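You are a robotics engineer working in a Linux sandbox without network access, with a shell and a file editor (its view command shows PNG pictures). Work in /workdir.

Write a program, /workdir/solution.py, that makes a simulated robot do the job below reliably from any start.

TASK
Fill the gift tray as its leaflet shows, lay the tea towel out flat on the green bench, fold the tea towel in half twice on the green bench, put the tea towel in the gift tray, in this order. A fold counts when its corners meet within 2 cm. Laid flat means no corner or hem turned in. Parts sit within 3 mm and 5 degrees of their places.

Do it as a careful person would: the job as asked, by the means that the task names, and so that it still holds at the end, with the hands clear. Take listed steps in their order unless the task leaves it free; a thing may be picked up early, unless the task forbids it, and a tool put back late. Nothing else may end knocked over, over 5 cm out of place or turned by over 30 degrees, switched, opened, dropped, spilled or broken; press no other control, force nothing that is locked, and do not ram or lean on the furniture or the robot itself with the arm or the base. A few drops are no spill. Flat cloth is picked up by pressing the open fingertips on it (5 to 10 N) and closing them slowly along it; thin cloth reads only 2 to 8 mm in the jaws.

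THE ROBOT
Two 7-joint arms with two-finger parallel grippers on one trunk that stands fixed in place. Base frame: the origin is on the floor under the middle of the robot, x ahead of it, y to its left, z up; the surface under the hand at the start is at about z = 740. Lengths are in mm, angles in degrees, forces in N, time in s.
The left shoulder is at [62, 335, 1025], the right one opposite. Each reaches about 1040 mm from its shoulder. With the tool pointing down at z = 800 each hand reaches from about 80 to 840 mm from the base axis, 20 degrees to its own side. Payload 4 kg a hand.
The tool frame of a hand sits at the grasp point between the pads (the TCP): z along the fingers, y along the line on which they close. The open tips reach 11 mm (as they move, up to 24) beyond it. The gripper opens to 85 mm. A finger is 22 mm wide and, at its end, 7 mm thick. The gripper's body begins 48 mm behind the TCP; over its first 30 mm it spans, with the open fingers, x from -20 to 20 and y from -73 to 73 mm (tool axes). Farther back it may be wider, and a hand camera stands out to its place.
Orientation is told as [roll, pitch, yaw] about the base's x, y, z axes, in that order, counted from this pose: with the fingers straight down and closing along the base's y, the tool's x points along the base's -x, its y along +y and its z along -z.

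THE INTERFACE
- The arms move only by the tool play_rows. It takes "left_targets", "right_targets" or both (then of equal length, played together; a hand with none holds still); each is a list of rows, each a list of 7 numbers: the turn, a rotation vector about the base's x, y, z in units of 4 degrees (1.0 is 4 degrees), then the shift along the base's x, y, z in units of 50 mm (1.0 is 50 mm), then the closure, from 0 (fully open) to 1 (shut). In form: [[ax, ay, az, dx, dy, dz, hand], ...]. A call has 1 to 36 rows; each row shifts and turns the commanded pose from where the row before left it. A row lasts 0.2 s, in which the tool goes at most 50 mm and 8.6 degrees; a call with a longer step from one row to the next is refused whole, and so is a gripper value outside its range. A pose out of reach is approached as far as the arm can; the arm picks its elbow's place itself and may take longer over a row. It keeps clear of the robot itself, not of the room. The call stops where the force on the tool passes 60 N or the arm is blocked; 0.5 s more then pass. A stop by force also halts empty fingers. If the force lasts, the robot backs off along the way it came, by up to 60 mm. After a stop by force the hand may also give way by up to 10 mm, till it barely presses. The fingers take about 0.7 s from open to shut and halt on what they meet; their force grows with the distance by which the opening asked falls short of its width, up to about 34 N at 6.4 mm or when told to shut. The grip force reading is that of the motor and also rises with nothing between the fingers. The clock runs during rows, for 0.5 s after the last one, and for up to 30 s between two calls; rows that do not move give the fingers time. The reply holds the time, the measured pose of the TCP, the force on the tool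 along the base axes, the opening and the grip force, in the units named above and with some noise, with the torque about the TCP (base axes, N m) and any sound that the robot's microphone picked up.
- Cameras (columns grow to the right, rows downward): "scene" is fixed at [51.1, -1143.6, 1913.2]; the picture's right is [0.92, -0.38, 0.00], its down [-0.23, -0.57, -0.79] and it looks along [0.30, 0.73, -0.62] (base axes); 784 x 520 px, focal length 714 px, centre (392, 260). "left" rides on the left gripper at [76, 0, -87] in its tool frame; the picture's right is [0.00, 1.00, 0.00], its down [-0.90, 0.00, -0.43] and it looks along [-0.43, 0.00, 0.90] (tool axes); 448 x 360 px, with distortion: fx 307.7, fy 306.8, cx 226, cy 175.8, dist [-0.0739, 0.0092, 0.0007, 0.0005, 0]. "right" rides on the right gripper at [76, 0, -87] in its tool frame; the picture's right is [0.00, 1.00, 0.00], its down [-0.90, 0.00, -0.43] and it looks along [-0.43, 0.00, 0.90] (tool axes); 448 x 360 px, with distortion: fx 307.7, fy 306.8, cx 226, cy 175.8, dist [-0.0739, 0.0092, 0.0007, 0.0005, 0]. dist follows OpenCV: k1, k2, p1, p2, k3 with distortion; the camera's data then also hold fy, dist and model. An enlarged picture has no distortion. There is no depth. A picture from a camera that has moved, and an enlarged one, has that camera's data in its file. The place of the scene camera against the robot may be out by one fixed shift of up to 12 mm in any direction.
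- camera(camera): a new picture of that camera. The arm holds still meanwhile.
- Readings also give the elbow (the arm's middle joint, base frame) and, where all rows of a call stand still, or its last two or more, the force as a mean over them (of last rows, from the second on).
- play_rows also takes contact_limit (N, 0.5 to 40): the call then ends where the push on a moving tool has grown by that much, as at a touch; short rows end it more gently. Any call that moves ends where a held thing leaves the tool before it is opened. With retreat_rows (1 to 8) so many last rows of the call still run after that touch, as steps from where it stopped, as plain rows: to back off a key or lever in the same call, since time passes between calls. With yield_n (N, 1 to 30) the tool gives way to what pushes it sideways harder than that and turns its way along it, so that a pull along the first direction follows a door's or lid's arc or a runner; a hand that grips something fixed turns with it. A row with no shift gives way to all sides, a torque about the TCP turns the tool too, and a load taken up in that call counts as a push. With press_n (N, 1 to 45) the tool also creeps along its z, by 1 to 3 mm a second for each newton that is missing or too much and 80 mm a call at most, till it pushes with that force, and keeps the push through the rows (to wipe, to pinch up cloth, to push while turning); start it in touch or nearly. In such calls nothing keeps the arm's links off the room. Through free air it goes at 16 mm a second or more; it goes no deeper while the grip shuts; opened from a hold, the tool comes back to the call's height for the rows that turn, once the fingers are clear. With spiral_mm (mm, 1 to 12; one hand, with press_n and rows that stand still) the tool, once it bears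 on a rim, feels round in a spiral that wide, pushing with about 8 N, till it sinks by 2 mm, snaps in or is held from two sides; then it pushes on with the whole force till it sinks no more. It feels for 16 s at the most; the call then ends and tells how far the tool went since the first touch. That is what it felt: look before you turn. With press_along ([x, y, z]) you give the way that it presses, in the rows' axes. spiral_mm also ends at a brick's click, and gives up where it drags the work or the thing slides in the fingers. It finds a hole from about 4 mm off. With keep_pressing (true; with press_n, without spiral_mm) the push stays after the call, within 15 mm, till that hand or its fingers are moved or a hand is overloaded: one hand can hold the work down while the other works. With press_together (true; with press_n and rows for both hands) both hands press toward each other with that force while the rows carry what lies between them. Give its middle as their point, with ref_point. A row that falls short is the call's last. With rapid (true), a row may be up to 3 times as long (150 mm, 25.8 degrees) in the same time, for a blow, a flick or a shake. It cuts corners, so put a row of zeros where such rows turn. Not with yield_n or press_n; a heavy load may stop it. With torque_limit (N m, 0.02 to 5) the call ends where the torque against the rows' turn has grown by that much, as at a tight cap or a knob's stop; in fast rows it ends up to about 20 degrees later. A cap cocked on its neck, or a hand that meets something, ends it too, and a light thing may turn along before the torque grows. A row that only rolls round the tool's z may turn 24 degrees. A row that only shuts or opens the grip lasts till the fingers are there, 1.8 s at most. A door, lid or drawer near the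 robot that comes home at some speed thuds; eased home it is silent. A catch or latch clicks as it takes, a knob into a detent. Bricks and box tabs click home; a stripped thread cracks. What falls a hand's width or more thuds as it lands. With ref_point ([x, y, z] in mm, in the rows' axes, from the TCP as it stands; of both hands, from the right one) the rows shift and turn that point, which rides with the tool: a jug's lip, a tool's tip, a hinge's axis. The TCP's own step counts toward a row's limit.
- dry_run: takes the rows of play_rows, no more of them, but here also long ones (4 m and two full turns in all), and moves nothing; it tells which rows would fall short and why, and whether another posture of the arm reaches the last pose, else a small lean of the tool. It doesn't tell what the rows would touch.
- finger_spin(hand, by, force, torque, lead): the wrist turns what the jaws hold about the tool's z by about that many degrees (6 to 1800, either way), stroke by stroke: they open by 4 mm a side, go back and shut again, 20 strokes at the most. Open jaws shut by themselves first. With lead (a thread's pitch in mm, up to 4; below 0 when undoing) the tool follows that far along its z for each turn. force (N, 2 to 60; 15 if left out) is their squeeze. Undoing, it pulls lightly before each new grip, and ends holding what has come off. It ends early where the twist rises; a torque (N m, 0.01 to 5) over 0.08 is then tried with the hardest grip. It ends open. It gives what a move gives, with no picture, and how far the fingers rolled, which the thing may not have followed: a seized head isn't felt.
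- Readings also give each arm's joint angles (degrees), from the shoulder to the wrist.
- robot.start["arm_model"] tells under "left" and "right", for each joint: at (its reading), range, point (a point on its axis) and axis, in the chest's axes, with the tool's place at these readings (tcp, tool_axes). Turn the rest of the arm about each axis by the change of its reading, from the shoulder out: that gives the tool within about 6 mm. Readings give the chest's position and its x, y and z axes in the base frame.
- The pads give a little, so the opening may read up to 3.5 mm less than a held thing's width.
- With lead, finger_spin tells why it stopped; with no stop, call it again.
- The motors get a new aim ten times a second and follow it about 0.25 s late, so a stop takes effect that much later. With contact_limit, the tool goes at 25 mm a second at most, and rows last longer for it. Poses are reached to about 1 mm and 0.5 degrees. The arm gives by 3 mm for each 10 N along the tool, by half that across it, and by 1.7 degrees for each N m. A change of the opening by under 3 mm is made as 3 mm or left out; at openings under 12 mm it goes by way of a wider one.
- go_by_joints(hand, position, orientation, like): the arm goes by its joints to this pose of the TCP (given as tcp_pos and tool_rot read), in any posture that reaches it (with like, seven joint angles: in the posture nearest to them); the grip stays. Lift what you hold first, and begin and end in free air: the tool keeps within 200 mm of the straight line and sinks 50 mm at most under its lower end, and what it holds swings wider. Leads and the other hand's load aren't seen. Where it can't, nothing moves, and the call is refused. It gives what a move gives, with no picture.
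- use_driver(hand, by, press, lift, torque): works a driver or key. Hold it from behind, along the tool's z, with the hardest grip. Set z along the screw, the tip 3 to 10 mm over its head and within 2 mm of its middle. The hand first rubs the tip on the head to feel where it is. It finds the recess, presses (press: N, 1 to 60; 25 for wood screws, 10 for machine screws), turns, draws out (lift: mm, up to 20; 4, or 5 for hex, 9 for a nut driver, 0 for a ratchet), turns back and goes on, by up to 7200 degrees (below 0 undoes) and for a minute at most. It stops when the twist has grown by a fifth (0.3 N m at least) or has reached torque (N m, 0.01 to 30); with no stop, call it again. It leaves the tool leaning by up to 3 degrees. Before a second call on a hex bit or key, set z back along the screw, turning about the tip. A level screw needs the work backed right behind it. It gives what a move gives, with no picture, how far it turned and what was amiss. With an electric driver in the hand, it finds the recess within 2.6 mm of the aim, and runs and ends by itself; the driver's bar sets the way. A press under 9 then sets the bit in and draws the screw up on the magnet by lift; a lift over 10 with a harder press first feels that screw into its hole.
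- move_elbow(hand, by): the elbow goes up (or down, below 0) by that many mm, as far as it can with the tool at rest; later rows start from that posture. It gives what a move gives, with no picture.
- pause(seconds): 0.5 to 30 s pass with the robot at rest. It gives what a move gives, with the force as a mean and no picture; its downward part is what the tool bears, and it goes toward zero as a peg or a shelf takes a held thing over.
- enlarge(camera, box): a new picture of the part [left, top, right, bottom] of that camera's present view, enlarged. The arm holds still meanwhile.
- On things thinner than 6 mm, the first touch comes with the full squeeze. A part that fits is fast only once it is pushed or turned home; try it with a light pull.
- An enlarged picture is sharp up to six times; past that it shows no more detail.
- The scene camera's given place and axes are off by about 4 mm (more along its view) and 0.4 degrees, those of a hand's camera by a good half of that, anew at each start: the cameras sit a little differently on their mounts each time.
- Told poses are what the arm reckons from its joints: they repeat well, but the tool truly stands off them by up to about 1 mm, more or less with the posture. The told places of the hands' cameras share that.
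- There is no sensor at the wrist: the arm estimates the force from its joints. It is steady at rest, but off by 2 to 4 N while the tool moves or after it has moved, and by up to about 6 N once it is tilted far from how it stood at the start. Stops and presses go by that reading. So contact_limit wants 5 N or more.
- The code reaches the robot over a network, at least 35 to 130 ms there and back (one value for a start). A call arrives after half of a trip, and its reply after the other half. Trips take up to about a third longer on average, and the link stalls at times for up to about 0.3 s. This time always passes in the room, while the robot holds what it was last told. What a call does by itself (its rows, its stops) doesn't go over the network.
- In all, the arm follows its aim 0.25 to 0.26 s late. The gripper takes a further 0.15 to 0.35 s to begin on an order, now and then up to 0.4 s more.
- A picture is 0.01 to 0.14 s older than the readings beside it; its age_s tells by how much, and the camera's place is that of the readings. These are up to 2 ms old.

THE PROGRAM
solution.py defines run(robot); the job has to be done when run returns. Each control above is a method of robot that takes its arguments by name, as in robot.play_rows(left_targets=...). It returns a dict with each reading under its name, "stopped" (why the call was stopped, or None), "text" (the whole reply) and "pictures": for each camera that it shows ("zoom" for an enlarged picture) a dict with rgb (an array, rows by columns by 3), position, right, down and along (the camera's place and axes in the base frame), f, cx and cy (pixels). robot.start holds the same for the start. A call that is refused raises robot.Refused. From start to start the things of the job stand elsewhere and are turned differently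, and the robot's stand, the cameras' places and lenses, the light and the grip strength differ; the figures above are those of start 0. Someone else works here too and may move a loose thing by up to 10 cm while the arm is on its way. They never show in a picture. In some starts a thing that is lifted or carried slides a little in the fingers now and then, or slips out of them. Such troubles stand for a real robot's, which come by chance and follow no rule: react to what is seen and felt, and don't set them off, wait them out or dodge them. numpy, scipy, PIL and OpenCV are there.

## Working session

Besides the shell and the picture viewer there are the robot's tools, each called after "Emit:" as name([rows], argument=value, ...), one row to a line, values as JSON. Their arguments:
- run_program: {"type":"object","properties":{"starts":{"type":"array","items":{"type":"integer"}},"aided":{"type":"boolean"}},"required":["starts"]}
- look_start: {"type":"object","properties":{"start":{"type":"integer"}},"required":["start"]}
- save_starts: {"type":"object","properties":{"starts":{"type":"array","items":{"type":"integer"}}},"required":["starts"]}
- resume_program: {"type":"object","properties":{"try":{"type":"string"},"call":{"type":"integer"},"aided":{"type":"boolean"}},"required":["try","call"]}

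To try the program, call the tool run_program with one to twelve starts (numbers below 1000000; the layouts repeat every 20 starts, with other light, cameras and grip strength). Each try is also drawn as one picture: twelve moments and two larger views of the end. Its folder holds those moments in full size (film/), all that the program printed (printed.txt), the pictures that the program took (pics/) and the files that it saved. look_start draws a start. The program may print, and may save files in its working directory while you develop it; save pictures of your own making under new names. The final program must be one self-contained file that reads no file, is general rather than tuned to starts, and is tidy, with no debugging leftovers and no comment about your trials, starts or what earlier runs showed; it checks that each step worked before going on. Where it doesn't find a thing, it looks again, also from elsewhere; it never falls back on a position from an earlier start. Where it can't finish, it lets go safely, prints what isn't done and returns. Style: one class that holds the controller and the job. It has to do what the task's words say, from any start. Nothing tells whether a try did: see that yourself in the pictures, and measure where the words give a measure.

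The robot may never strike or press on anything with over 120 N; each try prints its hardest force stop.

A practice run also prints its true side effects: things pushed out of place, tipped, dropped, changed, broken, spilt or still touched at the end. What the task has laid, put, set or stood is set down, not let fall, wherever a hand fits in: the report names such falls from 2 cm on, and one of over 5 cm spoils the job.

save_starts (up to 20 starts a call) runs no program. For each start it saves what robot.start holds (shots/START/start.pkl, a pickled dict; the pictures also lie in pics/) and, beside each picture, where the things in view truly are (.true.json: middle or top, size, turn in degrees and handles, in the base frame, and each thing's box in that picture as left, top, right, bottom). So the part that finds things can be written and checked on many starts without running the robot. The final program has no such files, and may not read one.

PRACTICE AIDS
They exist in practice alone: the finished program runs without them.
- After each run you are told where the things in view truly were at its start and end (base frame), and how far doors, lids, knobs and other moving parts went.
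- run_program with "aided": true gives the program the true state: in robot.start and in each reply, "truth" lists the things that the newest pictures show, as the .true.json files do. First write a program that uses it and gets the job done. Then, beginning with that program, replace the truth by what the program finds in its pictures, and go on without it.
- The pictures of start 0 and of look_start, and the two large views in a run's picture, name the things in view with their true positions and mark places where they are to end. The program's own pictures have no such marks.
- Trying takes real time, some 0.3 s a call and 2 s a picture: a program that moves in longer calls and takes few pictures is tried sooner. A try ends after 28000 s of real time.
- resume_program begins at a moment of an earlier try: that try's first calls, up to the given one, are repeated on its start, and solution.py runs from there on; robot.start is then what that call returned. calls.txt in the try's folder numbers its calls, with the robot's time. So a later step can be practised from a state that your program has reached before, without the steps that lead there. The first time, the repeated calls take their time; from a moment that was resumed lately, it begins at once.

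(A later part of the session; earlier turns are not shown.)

```bash
cd /workdir; cat dev/30_see.py dev/40_room.py
```

```text
    # ------------------------------------------------------------------ seeing

    def picture(self, hand, around=None, radius=None):
        """A new picture from a hand at rest; with a point and a radius, that spot enlarged."""
        if around is None:
            picture = dict(self.call("camera", camera=hand)["pictures"][hand])
        else:
            lens = self.lens(hand, self.position(hand), self.axes(hand))
            size = np.array(lens["rgb"].shape[1::-1], float)
            half = np.minimum(radius * lens["f"] / ((around - lens["position"]) @ lens["along"]) * size / size[1], size / 2)
            middle = np.clip(self.project(lens, around), half, size - half)
            box = [int(value) for value in (*(middle - half), *(middle + half))]
            picture = dict(self.call("enlarge", camera=hand, box=box)["pictures"]["zoom"])
        return self.develop(picture, hand, self.position(hand), self.opening(hand))

    def lens(self, hand, position, axes):
        """The data of a hand's camera for some pose of the tool."""
        turned = axes @ Rotation.from_euler("y", -CAMERA_PITCH, degrees=True).as_matrix()
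        return dict(self.robot.start["pictures"][hand], position=position + axes @ (CAMERA + self.mount_error[hand]),
                    right=turned[:, 1], down=-turned[:, 0], along=turned[:, 2])

    def develop(self, picture, hand, position, opening):
        """Adds the tool's pose, the tints and the mask of what the hand's own fingers leave free."""
        axes = np.column_stack([-picture["down"], picture["right"], picture["along"]])
        axes = axes @ Rotation.from_euler("y", CAMERA_PITCH, degrees=True).as_matrix()
        picture.update(hand=hand, tcp=position, axes=axes, opening=opening,
                       position=position + axes @ (CAMERA + self.mount_error[hand]))
        logs = np.log(cv2.GaussianBlur(picture["rgb"].astype(np.float32), (0, 0), 0.6) + 4.0)
        tint = np.dstack([logs[..., 0] - logs[..., 1], logs[..., 2] - logs[..., 1], logs[..., 1]])
        if hand not in self.bench_tint:
            green = (tint[..., 0] + tint[..., 1] < -0.25) & (tint[..., 0] < -0.1) & (tint[..., 2] > 4.1)
            self.bench_tint[hand] = np.median(tint[green], axis=0)
        picture["tint"] = tint - self.bench_tint[hand]
        free = np.ones(tint.shape[:2], np.uint8)
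        half, tip = opening / 2, self.tip_length(opening)
        pad = (13.0, ((half - 0.5, tip + 1), (half + 17, tip + 1), (half - 0.5, tip - 40), (half + 17, tip - 40)))
        knuckle = (20.0, ((half + 4, tip - 36), (half + 38, tip - 34), (half, tip - 50), (80.0, -62.0)))
        for width, corners in (pad, knuckle):
            for side in (-1.0, 1.0):
                outline = np.array([[x, side * y, z] for x in (-width, width) for y, z in corners])
                pixels = np.clip(self.project(picture, position + outline @ axes.T), -20000, 20000)
                cv2.fillConvexPoly(free, cv2.convexHull(pixels.astype(np.int32)), 0)
        picture["free"] = free.astype(np.float32)
        return picture

    def calibrate(self, hand, pictures):
        """Finds how far a camera is off its nominal place from where it sees the open fingers' dark pads."""
        tip = self.tip_length(FULL_OPENING)
        x, y = np.arange(-8.0, 17.0, 0.1), np.arange(33.0, 56.0, 0.1)
        corners = []
        for side in (-1.0, 1.0):
            plane = np.stack(np.meshgrid(x, side * y, tip, indexing="ij"), -1)[:, :, 0]
            view = np.max([self.sample(picture, picture["tcp"] + plane @ picture["axes"].T, "tint")[0][..., 2] for picture in pictures], axis=0)
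            inner = y[np.argmin(ndimage.gaussian_filter1d(view[np.abs(x + 2) < 3].mean(axis=0), 3, order=1))]
            front = x[np.argmax(ndimage.gaussian_filter1d(view[:, np.abs(y - inner - 2.0) < 0.5].mean(axis=1), 3, order=1))]
            corners.append([front, side * inner])
        seen = np.mean(corners, axis=0)
        scale = (corners[1][1] - corners[0][1]) / FULL_OPENING
        true = np.array([*((TIP_FRONT, 0.0) - (seen - CAMERA[:2]) / scale), tip - (tip - CAMERA[2]) / scale])
        self.mount_error[hand] = np.clip(true - CAMERA, -5.0, 5.0)
        self.note('mount', hand, self.mount_error[hand], np.array(corners).ravel())  #DBG

    @staticmethod
    def tip_length(opening):
        """How far the fingertips reach beyond the TCP."""
        return 24.3 - 0.93 * (57.0 - np.sqrt(57.0 ** 2 - (opening / 2 - 4.7) ** 2))

    @staticmethod
    def project(picture, points):
        offset = np.asarray(points, float) - picture["position"]
        depth = np.maximum(offset @ picture["along"], 1.0)
        x, y = offset @ picture["right"] / depth, offset @ picture["down"] / depth
        if "dist" in picture:
            k1, k2, p1, p2, k3 = picture["dist"]
            square = np.minimum(x * x + y * y, 1.5)
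            gain = 1 + square * (k1 + square * (k2 + square * k3))
            x, y = (x * gain + 2 * p1 * x * y + p2 * (square + 2 * x * x),
                    y * gain + 2 * p2 * x * y + p1 * (square + 2 * y * y))
        return np.stack([picture["cx"] + picture["f"] * x, picture["cy"] + picture.get("fy", picture["f"]) * y], -1)

    def sample(self, picture, points, *layers):
        """The values of some layers of a picture where an array of points shows in it."""
        pixels = self.project(picture, points).astype(np.float32)
        return [cv2.remap(picture[layer] if isinstance(layer, str) else layer, pixels[..., 0], pixels[..., 1], cv2.INTER_LINEAR)
                for layer in layers]

    def from_above(self, pictures, height, grid=None):
        """The tints on a level plane, each from the picture that sees it most steeply, and where any does."""
        grid = self.grid if grid is None else grid
        points = np.dstack([grid, np.full(grid.shape[:2], height)])
        tints, best = np.zeros(points.shape, np.float32), np.full(grid.shape[:2], np.inf)
        for picture in pictures:
            tint, free = self.sample(picture, points, "tint", "free")
            slant = np.linalg.norm(grid - picture["position"][:2], axis=-1) / (picture["position"][2] - height)
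            better = (free > 0.99) & (slant < best)
            tints[better], best[better] = tint[better], slant[better]
        return tints, best < 1.3

    @staticmethod
    def likeness(tints, tint, spread):
        return np.exp(-((tints[..., 0] - tint[0]) ** 2 + (tints[..., 1] - tint[1]) ** 2) / spread ** 2).astype(np.float32)

    @staticmethod
    def is_green(tints):
        return (tints[..., 0] < 0.13) & (tints[..., 0] + 0.5 * tints[..., 1] < 0.13) & (np.abs(tints[..., 1] + 0.05) < 0.2)

    @staticmethod
    def is_red(tints):
        return (tints[..., 0] > 0.68) & (tints[..., 1] > -0.25)

    @staticmethod
    def disc(radius, cell=CELL):
        size = int(np.ceil(radius / cell))
        return (np.hypot(*np.mgrid[-size:size + 1, -size:size + 1]) * cell <= radius).astype(np.uint8)

    @staticmethod
    def largest(mask):
        labels, count = ndimage.label(mask)
        return labels == 1 + np.argmax(np.bincount(labels.ravel())[1:]) if count else np.zeros(mask.shape, bool)

    def in_tray_frame(self, points):
        along = self.direction(self.tray[2])
        return (np.asarray(points)[..., :2] - self.tray[:2]) @ np.array([along, [-along[1], along[0]]]).T

    def tray_point(self, point):
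        along = self.direction(self.tray[2])
        return self.tray[:2] + np.asarray(point) @ np.array([along, [-along[1], along[0]]])

    def find_tray(self, pictures):
        """The tray's middle and heading, from its wooden floor and rim around the green insert."""
        tints, seen = self.from_above(pictures, BENCH + TRAY_HEIGHT)
        wood = np.minimum(1.5 * self.likeness(tints, WOOD, 0.17), 1.0)
        image = np.where(seen, wood - self.is_green(tints), 0.0).astype(np.float32)

        def match(angle, scale):
            size = int(225 / CELL / scale)
            offsets = np.stack(np.mgrid[-size:size + 1, -size:size + 1], -1) * CELL * scale
            along, across = offsets @ self.direction(angle), offsets @ self.direction(angle + 90)
            out = np.maximum(np.abs(along), np.abs(across))
            model = np.select([out > TRAY_HALF + 12, out > TRAY_HALF, out > TRAY_HALF - 8, along > INSERT_EDGE],
                              [0.0, -2.0, np.where(along > INSERT_EDGE, 6.0, 2.0), -0.6], 0.2).astype(np.float32)
            scores = cv2.filter2D(image[::scale, ::scale], -1, model, borderType=cv2.BORDER_CONSTANT) / np.abs(model).sum()
            best = np.unravel_index(np.argmax(scores), scores.shape)
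            return scores[best], (*self.grid[::scale, ::scale][best], angle)

        angles = np.arange(0.0, 360.0, 4.0) if self.tray is None else self.tray[2] + np.arange(-24.0, 25.0, 4.0)
        rough = max(match(angle, 2) for angle in angles)[1][2]
        score, tray = max(match(angle, 1) for angle in np.arange(rough - 4.0, rough + 4.1, 0.5))
        self.note('tray', round(score, 2), np.array(tray))  #DBG
        return np.array(tray) if score > 0.45 else None

    def spot_part(self, name, pictures, base=BENCH):
        """Where a round patch of the part's tint and size stands clear of its surroundings."""
        part, found = PARTS[name], []
        inner = self.disc(part.spot[0]).astype(np.float32)
        outer = self.disc(part.radius + 13).astype(np.float32)
        hole = self.disc(part.radius + 5)
        outer -= np.pad(hole, (len(outer) - len(hole)) // 2)
        for picture in pictures:
            tints, seen = self.from_above([picture], base + part.height - part.spot[1])
            like = self.likeness(tints, part.tint, 0.45 if name == "jar" else 0.16) * seen
            if name == "jar":
                like *= np.clip((tints[..., 0] - 0.3) / 0.25, 0.0, 1.0) * (tints[..., 1] > -0.08)
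            around = 1.5 * like + 0.5 * (seen & ~self.is_green(tints))
            scores = cv2.filter2D(like, -1, inner / inner.sum()) - cv2.filter2D(around.astype(np.float32), -1, outer / outer.sum())
            scores[self.heights > BENCH + 45] = -1.0
            for other, place in self.places.items():
                if other != name and other in self.placed:
                    scores[np.linalg.norm(self.grid - place[:2], axis=-1) < 20] = -1.0
            best = np.unravel_index(np.argmax(scores), scores.shape)
            found.append((scores[best], *self.grid[best]))
        score, *place = max(found)
        self.note('spot', name, np.round(np.array(found), 2).tolist())  #DBG
        return self.at(place, base + part.height) if score > 0.3 else None

    def fit_rings(self, picture, rings, guess, reach, ways=None, normal=UP):
        """Fits circles about one axis to the edges in a picture.

        Their middle is sought within reach of the guess along two ways (level ones if left out).
        Gives the middle and the share of the circles that lies on an edge.
        """
        image = cv2.GaussianBlur(picture["rgb"].astype(np.float32), (0, 0), 1.0)
        first = self.unit(np.cross([0.0, 1.0, 0.0], normal))
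        plane = np.array([first, np.cross(normal, first)])
        ways = plane if ways is None else np.asarray(ways)
        spokes = self.direction(np.arange(0, 360, 4)).T @ plane
        outline = np.concatenate([radius * spokes - below * normal for radius, below in rings])
        spokes = np.tile(spokes, (len(rings), 1))

        def edges(middles, width):
            """The contrast across each arc of 20 degrees; clutter cancels out along an arc."""
            points = middles[:, None] + outline
            outside, free = self.sample(picture, points + width * spokes, image, "free")
            inside, = self.sample(picture, points - width * spokes, image)
            step = (outside - inside) / (np.linalg.norm(outside + inside, axis=-1, keepdims=True) + 60.0)
            step = np.clip(step, -0.06, 0.06).reshape(len(middles), -1, 5, 3)
            contrast = np.maximum(np.linalg.norm(step.mean(axis=2), axis=-1) - 0.5 * np.linalg.norm(step.std(axis=2), axis=-1), 0.0)
            return np.where(free.reshape(step.shape[:3]).min(axis=2) > 0.99, contrast, np.nan)

        def score(middles, width):
            contrast = np.nan_to_num(edges(middles, width), nan=0.006)
            return (contrast / (contrast + 0.02)).mean(axis=1)

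        steps = np.arange(-reach, reach + 0.1, 0.5)
        middles = guess + np.stack(np.meshgrid(steps, steps), -1).reshape(-1, 2) @ ways
        scores = np.concatenate([score(chunk, 0.5) for chunk in np.array_split(middles, 1 + len(middles) // 1000)])
        middle = middles[np.argmax(scores)]
        best = optimize.minimize(lambda v: -score((middle + v @ ways)[None], 0.3)[0], np.zeros(2), method="Nelder-Mead",
                                 options={"initial_simplex": 0.3 * np.eye(3, 2, -1), "xatol": 0.02})
        middle = middle + best.x @ ways
        contrast = edges(middle[None], 0.5)[0].reshape(len(rings), -1)
        visible = ~np.isnan(contrast).any(axis=0)
        share = (contrast[:, visible].max(axis=0) > 0.012).sum() / max(visible.sum(), 0.6 * visible.size)
        self.debug_rings(picture, middle + outline, share, -best.fun, (rings, guess, reach, ways, normal))  #DBG
        return middle, share

    def take_posture(self):
        """Brings both arms over the bench with the elbows upright, clear of the wall."""
        self.set_opening(HANDS, FULL_OPENING)
        self.rise(1000.0)
        for hand, (position, attitude, joints) in HOME.items():
            if abs(self.state[hand + "_joint angles"][2] - joints[2]) > 12.0:
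                self.go(hand, position, attitude)
                self.call("go_by_joints", hand=hand, position=list(position), orientation=list(attitude[::-1]), like=list(joints))

    def survey(self):
        """Looks over the bench with both hands and maps what stands on it."""
        self.take_posture()
        pictures = []
        for left, right in ((240, -170), (90, -370), (-60, -420)):
            self.move({"left": ((450, left, 1110), (90, 0, 0)), "right": ((470, right, 1110), (-90, 0, 0))}, still=2)
            pictures += [self.picture(hand) for hand in HANDS]
        if self.heights is None:
            for hand in HANDS:
                self.calibrate(hand, [picture for picture in pictures if picture["hand"] == hand])
            pictures = [self.develop(picture, picture["hand"], picture["tcp"], picture["opening"]) for picture in pictures]
        self.map_bench(pictures)
        self.dump('survey', ([{k: v for k, v in p.items() if k not in ('tint', 'free')} for p in pictures], self.truth))  #DBG
        return pictures

    def map_bench(self, pictures):
        """Finds the bench's edges and the tray, and bounds the heights of the other large things."""
        tints, seen = self.from_above(pictures, BENCH)
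        green = self.is_green(tints) & seen
        bench = self.largest(cv2.morphologyEx(green.astype(np.uint8), cv2.MORPH_OPEN, self.disc(3)))
        self.front = self.grid[np.argmax(bench.sum(axis=1) > 100), 0, 0] + 8.0
        wall = self.grid[0, np.flatnonzero(bench.sum(axis=0) > 8)[-1], 1] + 2.0
        tray = self.find_tray(pictures)
        self.tray = self.tray if tray is None else tray
        things = seen & ~green & (self.grid[..., 0] > self.front + 6) & (self.grid[..., 1] < wall - 14)
        in_tray = np.zeros(MAP_SHAPE, bool)
        if self.tray is not None:
            out = np.abs(self.in_tray_frame(self.grid)).max(axis=-1)
            things &= out > TRAY_HALF + 18
            in_tray = out < TRAY_HALF + 2
            wall = max(wall, self.grid[in_tray][:, 1].max())
        towel = self.towel_mask(tints, seen)
        large = cv2.morphologyEx((things & ~towel).astype(np.uint8), cv2.MORPH_CLOSE, self.disc(4))
        large = cv2.morphologyEx(ndimage.binary_fill_holes(large).astype(np.uint8), cv2.MORPH_OPEN, self.disc(36))
        large = cv2.dilate(large, self.disc(16)) & things
        large = ndimage.binary_fill_holes(cv2.morphologyEx(large, cv2.MORPH_CLOSE, self.disc(4)))
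        shirts = self.likeness(tints, PARTS["votive"].tint, 0.4) > 0.3
        self.heights = np.full(MAP_SHAPE, BENCH)
        labels, count = ndimage.label(large)
        for label in range(1, count + 1):
            thing = labels == label
            hidden = thing | ~seen
            top = 130.0 if shirts[thing].mean() > 0.5 else 270.0
            self.heights[thing] += np.minimum(20.0 + 2.0 * CELL * ndimage.distance_transform_edt(hidden), top)[thing]
        if self.tray is not None:
            self.heights[in_tray] = BENCH + TRAY_HEIGHT
            self.heights[out < TRAY_HALF - 12] = BENCH + INSERT_TOP
            self.heights[(out < TRAY_HALF - 12) & (self.in_tray_frame(self.grid)[..., 0] < INSERT_EDGE - 4)] = BENCH + TRAY_FLOOR
        self.heights[self.grid[..., 1] > wall] = 2000.0
        self.heap = np.minimum(2.0 * CELL * ndimage.distance_transform_edt(towel), 100.0) + 15.0 * towel
        self.note('front', self.front, 'wall', wall)  #DBG

    def towel_mask(self, tints, seen, cell=CELL):
        """The towel: the largest red patch, with the white stripes between."""
        red = self.is_red(tints) & seen
        near = cv2.dilate(red.astype(np.uint8), self.disc(13, cell)) > 0
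        cloth = near & seen & (tints[..., 0] + tints[..., 1] > 0.24) & (tints[..., 1] > -0.06) | red
        cloth = cv2.morphologyEx(cloth.astype(np.uint8), cv2.MORPH_CLOSE, self.disc(2, cell))
        labels, count = ndimage.label(cloth)
        reds = np.bincount(labels[red], minlength=count + 1)
        reds[0] = 0
        return (labels == np.argmax(reds)) & (reds.max() * cell ** 2 > 2000)

    # ------------------------------------------------------------------ keeping clear

    def outline(self, opening):
        """Points on the outside of a hand, its wrist and the part that it carries, in the tool frame."""
        half, tip = opening / 2, self.tip_length(opening)
        points = [[x, side * y, z] for side in (-1, 1) for x, y, z in (
            (11, half, tip), (-11, half, tip), (11, half + 8, tip), (-11, half + 8, tip), (0, half + 14, tip - 6),
            (17, half + 33, tip - 42), (-17, half + 33, tip - 42), (17, 70, -62), (-17, 70, -62), (0, 75, -90),
            (20, 12, -48), (-20, 12, -48), (-56, 20, -82), (-56, 20, -120), (68, 16, -94), (93, 16, -82),
            (101, 16, -103), (83, 48, -140))]
        for back, radius in ((105, 40), (200, 40), (310, 52)):
            points += [[*(radius * self.direction(angle)), -back] for angle in range(0, 360, 45)]
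        return np.vstack([points, self.load])

    def obstacles(self, near, skip=(), towel=True):
        """What stands around a place, as columns (x, y, top)."""
        heights = np.maximum(self.heights, BENCH + self.heap) if towel else self.heights.copy()
        for name, top in self.places.items():
            if name not in skip:
                inside = np.linalg.norm(self.grid - top[:2], axis=-1) < PARTS[name].radius + 2
                heights[inside] = np.maximum(heights[inside], top[2])
        grid, heights = self.grid[::2, ::2], ndimage.maximum_filter(heights, 2)[::2, ::2]
        keep = (heights > BENCH + 1) & (np.linalg.norm(grid - near[:2], axis=-1) < 230)
        return np.vstack([np.column_stack([grid[keep], heights[keep]]), [near[0], near[1], 0.0]]).astype(np.float32)

    def clearance(self, columns, position, attitude, opening):
        points = (position + self.outline(opening) @ self.axes_of(attitude).T).astype(np.float32)
        gaps = points[:, None] - columns[columns[:, 2] > points[:, 2].min() - 40]
        gaps[..., 2] = np.maximum(gaps[..., 2], 0.0)
        return float(np.sqrt((gaps ** 2).sum(axis=-1).min(initial=1600.0)))

    def best_attitude(self, hand, point, reach, opening, tilts, skip=(), prefer=90.0):
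        """The (merit, attitude) that leaves most room when the spot at reach along the fingers is at the point."""
        columns, options = self.obstacles(point, skip), [(-np.inf, None)]
        for tilt in tilts:
            for yaw in range(0, 360, 10):
                attitude = np.array([yaw, tilt, 0.0])
                position = point - reach * self.axes_of(attitude)[:, 2]
                if self.reaches(hand, position, attitude) and self.reaches(hand, position + 100 * UP, attitude):
                    room = min(self.clearance(columns, position, attitude, opening), 14.0)
                    options.append((room - 0.02 * abs(self.wrap(yaw - prefer)) - 0.2 * abs(tilt), attitude))
        return max(options, key=lambda option: option[0])

    def rise(self, height=930.0):
        """Lifts whichever hands are lower than this, straight up."""
        low = {hand: (self.at(self.position(hand), height), None) for hand in HANDS if self.position(hand)[2] < height - 5}
        if low:
            self.move(low)

    def travel(self, hand, position, attitude, still=0, skip=()):
        """Goes up, across and down to a pose, by way of the bench's middle where the straight way is tight."""
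        here, now = self.position(hand), self.attitude(hand)
        turn = np.array([self.yaw_change(hand, position, attitude[0]), attitude[1] - now[1], attitude[2] - now[2]])
        routes = []
        for lift in (0.0, 20.0, 40.0, 70.0, 110.0):
            level = max(here[2], position[2]) + lift
            start, end = (self.at(here, level), now), (self.at(position, level), now + turn)
            middle = self.at(np.clip((here[:2] + position[:2]) / 2, (400, -200), (480, 220)), level)
            routes += [[start, end], [start, (middle, now), (middle, now + turn), end]]
        rooms = []
        for route in routes:
            rooms.append(min(self.room_along(hand, first, second, skip) for first, second in zip(route, route[1:])))
            if rooms[-1] > 8.0:
                break
        self.note('travel', hand, position, attitude, np.array(rooms))  #DBG
        stops = [*routes[int(np.argmax(np.array(rooms) - 0.3 * np.arange(len(rooms))))], (position, attitude)]
        stops = [stop for stop, before in zip(stops, [(here, now)] + stops)
                 if np.linalg.norm(stop[0] - before[0]) + np.abs(self.wrap(stop[1] - before[1])).sum() > 0.5] or stops[-1:]
        for number, stop in enumerate(stops, 1):
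            reply = self.go(hand, *stop, still=still if number == len(stops) else 0)
            if reply["stopped"]:
                return False
        return True

    def room_along(self, hand, first, second, skip):
        count = 2 + int(np.linalg.norm(second[0] - first[0]) / 40 + abs(second[1][0] - first[1][0]) / 20)
        room = np.inf
        for part in np.linspace(0.0, 1.0, count):
            position, attitude = (a + part * (b - a) for a, b in zip(first, second))
            wrist = np.linalg.norm(position - WRIST * self.axes_of(attitude)[:, 2] - SHOULDER[hand])
            room = min(room, wrist - 245.0, self.clearance(self.obstacles(position, skip), position, attitude, self.opening(hand)))
        return room
```

```bash
cd /workdir; cat dev/50_fill.py
```

```text
    # ------------------------------------------------------------------ filling the tray

    def fill_tray(self):
        self.take_stock()
        for name, well, under in STEPS:
            for _ in range(5):
                if self.fit_part(name, well, under):
                    break
                self.take_stock()
            else:
                raise Failed(f"the {name} is not in its place")

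    def take_stock(self):
        """Finds the tray and the parts that are still to be put in."""
        pictures = self.survey()
        if self.tray is None:
            raise Failed("the gift tray was not found")
        for name, well, _ in STEPS:
            if name in self.placed:
                self.places[name][:2] = self.tray_point(WELLS[well][0])
            else:
                self.places.pop(name, None)
                top = self.spot_part(name, pictures)
                if top is not None:
                    self.places[name] = top
        self.note('stock', self.tray, self.places)  #DBG

    def plan_part(self, name, goal, under):
        """The attitudes for picking a part up and for setting it down; they share one tilt."""
        part, plans = PARTS[name], []
        tip = self.tip_length(2 * part.radius)
        for tilt in (0.0, -8.0, -15.0):
            put = self.best_attitude("left", goal - part.grip * UP, tip, 2 * part.radius + 10, [tilt], (name, under))
            if put[1] is not None:
                pick = self.best_attitude("left", self.places[name] - part.grip * UP, tip, 2 * part.radius + 20, [tilt], (name,), put[1][0])
                plans.append((min(pick[0], put[0]) + 0.1 * (pick[0] + put[0]), pick[1], put[1]))
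                if plans[-1][0] > 13.0:
                    break
        merit, pick, put = max(plans + [(-np.inf, None, None)], key=lambda plan: plan[0])
        self.note('plan', name, plans)  #DBG
        if pick is None:
            raise Failed(f"the {name} is out of reach")
        return pick, put

    def grip_pose(self, name, top, attitude):
        """Where the TCP stands when the hand holds a part whose top is at this point."""
        part = PARTS[name]
        lowest = 11.0 * abs(np.sin(np.radians(attitude[1])))
        return top - (part.grip - lowest) * UP - self.tip_length(2 * part.radius) * self.axes_of(attitude)[:, 2]

    def fit_part(self, name, well, under):
        """Takes one part to its place. False when it has to be looked for again."""
        part = PARTS[name]
        if name not in self.places:
            return False
        goal = self.at(self.tray_point(WELLS[well][0]), BENCH + SEAT[name] + part.height)
        for _ in range(3):
            plan = self.approach_part(name, goal, under)
            if plan is None:
                return False
            held = self.grasp_part(name, plan[0])
            if held is not None:
                return self.insert_part(name, well, under, goal, plan[1], held)
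        return False

    def approach_part(self, name, goal, under):
        """Brings the open hand over the part, following it if it was moved. Gives the plan."""
        part = PARTS[name]
        for _ in range(4):
            pick, put = self.plan_part(name, goal, under)
            planned = self.places[name]
            hover = self.grip_pose(name, planned, pick)
            self.rise(880.0)
            self.closure["left"] = 0.0
            self.travel("left", self.at(hover, max(hover[2] + 90.0, 880.0)), pick, still=2)
            top = self.spot_part(name, [self.picture("left")], planned[2] - part.height)
            if top is None:
                return None
            self.places[name] = top
            if np.linalg.norm(top - planned) < 25:
                top, share = self.fit_rings(self.picture("left", top, part.radius + 22), part.rings, top, 10.0)
                self.note('over', name, top, share); self.true_part(name)  #DBG
                if share < 0.7:
                    return None
                self.places[name] = top
                return pick, put
        return None

    def grasp_part(self, name, attitude):
        """Goes down around the part and shuts on it. Gives its top and its axis in the tool frame."""
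        part, top = PARTS[name], self.places[name]
        self.closure["left"] = 1.0 - (2 * part.radius + 20) / FULL_OPENING
        self.go("left", self.grip_pose(name, top, attitude) + (part.grip + 25) * UP, attitude, still=2)
        top, share = self.fit_rings(self.picture("left", top, part.radius + 16), part.rings, top, 5.0)
        self.note('near', name, top, share)  #DBG
        if share < 0.7:
            return None
        position = self.grip_pose(name, top, attitude)
        self.go("left", position + (part.grip + 8) * UP, attitude)
        if self.go("left", position, attitude, contact_limit=7)["stopped"]:
            return None
        self.set_opening(["left"], 2 * part.radius - 6, rows=4)
        self.set_opening(["left"], 0.0)
        self.settle("left")
        if not self.holding(name):
            self.release(name)
            return None
        axes = self.axes("left")
        grasped = axes.T @ (top - self.position("left")) * (1.0, 0.0, 1.0)
        return grasped, self.sag(name, grasped, axes.T @ UP), axes.T @ UP

    def sag(self, name, top, axis):
        """How far the held part shows below where it was taken; its distance from the camera is left open."""
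        picture = self.picture("left", self.position("left") + self.axes("left") @ top, PARTS[name].radius + 18)
        top, axis = picture["tcp"] + picture["axes"] @ top, picture["axes"] @ axis
        ways = np.array([-axis, 0.3 * self.unit(top - picture["position"])])
        seen, share = self.fit_rings(picture, PARTS[name].rings, top + 4.0 * ways[0], 8.0, ways, axis)
        self.note('sag', name, np.linalg.lstsq(ways.T, seen - top, rcond=None)[0], share); self.true_part(name)  #DBG
        return np.linalg.lstsq(ways.T, seen - top, rcond=None)[0][0]

    def release(self, name):
        """Opens just wide enough and draws the hand straight up."""
        self.load = np.zeros((0, 3))
        self.set_opening(["left"], 2 * PARTS[name].radius + 11, rows=3)
        self.settle("left")
        self.shift("left", (PARTS[name].grip + 14) * UP, step=20.0)

    def holding(self, name):
        return abs(self.opening("left") - (2 * PARTS[name].radius - 0.7)) < 3.0 and self.state["left_gripper_force"] > 8.0

    def look_pose(self, goal, attitude, foot_above_mouth):
        """The lowest pose beside a part's place from which the camera sees past the carried part."""
        aside = self.axes_of(attitude)[:, 1]
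        aside = aside * np.sign(aside[:2] @ (self.tray[:2] - goal[:2] + 1e-3))
        columns = self.obstacles(goal)
        for lift in np.arange(30.0, 120.0, 10.0) - foot_above_mouth:
            for side in (70.0, -70.0):
                look = goal + side * aside + lift * UP
                if self.reaches("left", look, attitude) and self.clearance(columns, look, attitude, self.opening("left")) > 9.0:
                    return look
        return goal + 70.0 * aside + 100.0 * UP

    def insert_part(self, name, well, under, goal, attitude, held):
        """Carries the held part over its place, lines the two up in the same camera and sets it in."""
        part = PARTS[name]
        grasped, first_sag, axis = held
        source = self.position("left"), self.attitude("left")
        across = np.cross([0.0, 1.0, 0.0], axis)
        self.load = np.array([grasped - part.height * axis + part.radius * (c * across + [0.0, s, 0.0])
                              for c, s in self.direction(np.arange(0, 360, 45)).T])
        del self.places[name]
        if under:
            rings, mouth = PARTS[under].rings, self.places[under].copy()
        else:
            radius = WELLS[well][1]
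            rings, mouth = ((radius + CHAMFER, 0.0), (radius, CHAMFER)), self.at(goal, BENCH + INSERT_TOP)
        depth = mouth[2] - (goal[2] - part.height)
        look = self.look_pose(self.at(mouth, goal[2]) - self.axes_of(attitude) @ grasped, attitude, -depth)
        self.shift("left", 15.0 * UP, step=15.0)
        for _ in range(3):
            if not (self.holding(name) and self.travel("left", look, attitude, still=2) and self.holding(name)):
                break
            mouth, share = self.fit_rings(self.picture("left", mouth, rings[0][0] + 20), rings, mouth, 10.0)
            slide = max(self.sag(name, grasped, axis) - first_sag, 0.0)
            self.note('mouth', name, mouth, share, 'tray frame', self.true_tray_frame(mouth), 'slide', round(slide, 1))  #DBG
            if share < 0.7:
                break
            goal = self.at(mouth, goal[2])
            home = goal - self.axes_of(attitude) @ (grasped - slide * axis)
            self.go("left", self.at(home, look[2]), attitude)
            if self.seat_part(name, home, attitude, depth, under):
                self.release(name)
                return self.confirm_part(name, under, goal, attitude)
            self.go("left", self.at(home, look[2]), attitude, step=25.0)
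        self.put_back(name, *source)
        return False

    def seat_part(self, name, home, attitude, depth, under):
        """Lowers the part till it bears, feeling for the hole if it stands on the rim."""
        self.clicked = False
        self.go("left", home + (depth + 10.0) * UP, attitude, step=25.0)
        self.go("left", home + (depth + 6.0) * UP, attitude, still=1)
        if not self.holding(name):
            return False
        self.go("left", home - 6.0 * UP, attitude, contact_limit=6, step=4.0)
        high = self.position("left")[2] - home[2]
        self.note('touch, high by', high)  #DBG
        down = [0.0, 0.0, -1.0]
        if high > max(depth - 6.0, 5.0) and self.holding(name):
            self.play({"left": []}, still=4, press_n=8, press_along=down, spiral_mm=5)
        elif under or high > 2.0:
            self.play({"left": []}, still=3, press_n=10, press_along=down)
        high = self.position("left")[2] - home[2]
        self.note('pressed, high by', high)  #DBG
        return self.holding(name) and high < (5.0 if under else 3.5)

    def confirm_part(self, name, under, goal, attitude):
        """Checks that a part that was let go stands in its place, and presses a closure till it clicks."""
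        self.settle("left")
        top, share = self.fit_rings(self.picture("left", goal, PARTS[name].radius + 16), PARTS[name].rings, goal, 7.0)
        self.note('placed', name, top - goal, share, 'clicked', self.clicked); self.true_part(name)  #DBG
        if share < 0.65 or np.linalg.norm(top - goal) > 5.0:
            return False
        self.places[name] = goal
        if under and not self.clicked:
            self.press_home(name, attitude)
            if not self.clicked:
                return False
        self.placed.append(name)
        return True

    def press_home(self, name, attitude):
        """Presses a closure with the shut fingertips till it clicks."""
        self.set_opening(["left"], 0.0)
        touch = self.places[name] - self.tip_length(0.0) * self.axes_of(attitude)[:, 2]
        self.go("left", touch + 14.0 * UP, attitude)
        self.go("left", touch - 6.0 * UP, attitude, contact_limit=6, step=4.0)
        self.note('press touch high by', self.position("left")[2] - touch[2])  #DBG
        for force in (32, 42):
            if not self.clicked:
                self.play({"left": []}, still=6, press_n=force, press_along=[0.0, 0.0, -1.0])
        self.go("left", touch + 40.0 * UP, attitude)

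    def put_back(self, name, position, attitude):
        """Sets a part that is still in the hand down where it came from."""
        if self.holding(name):
            self.travel("left", position + 15.0 * UP, attitude)
            self.go("left", position - 10.0 * UP, attitude, contact_limit=6, step=4.0)
        self.release(name)
```

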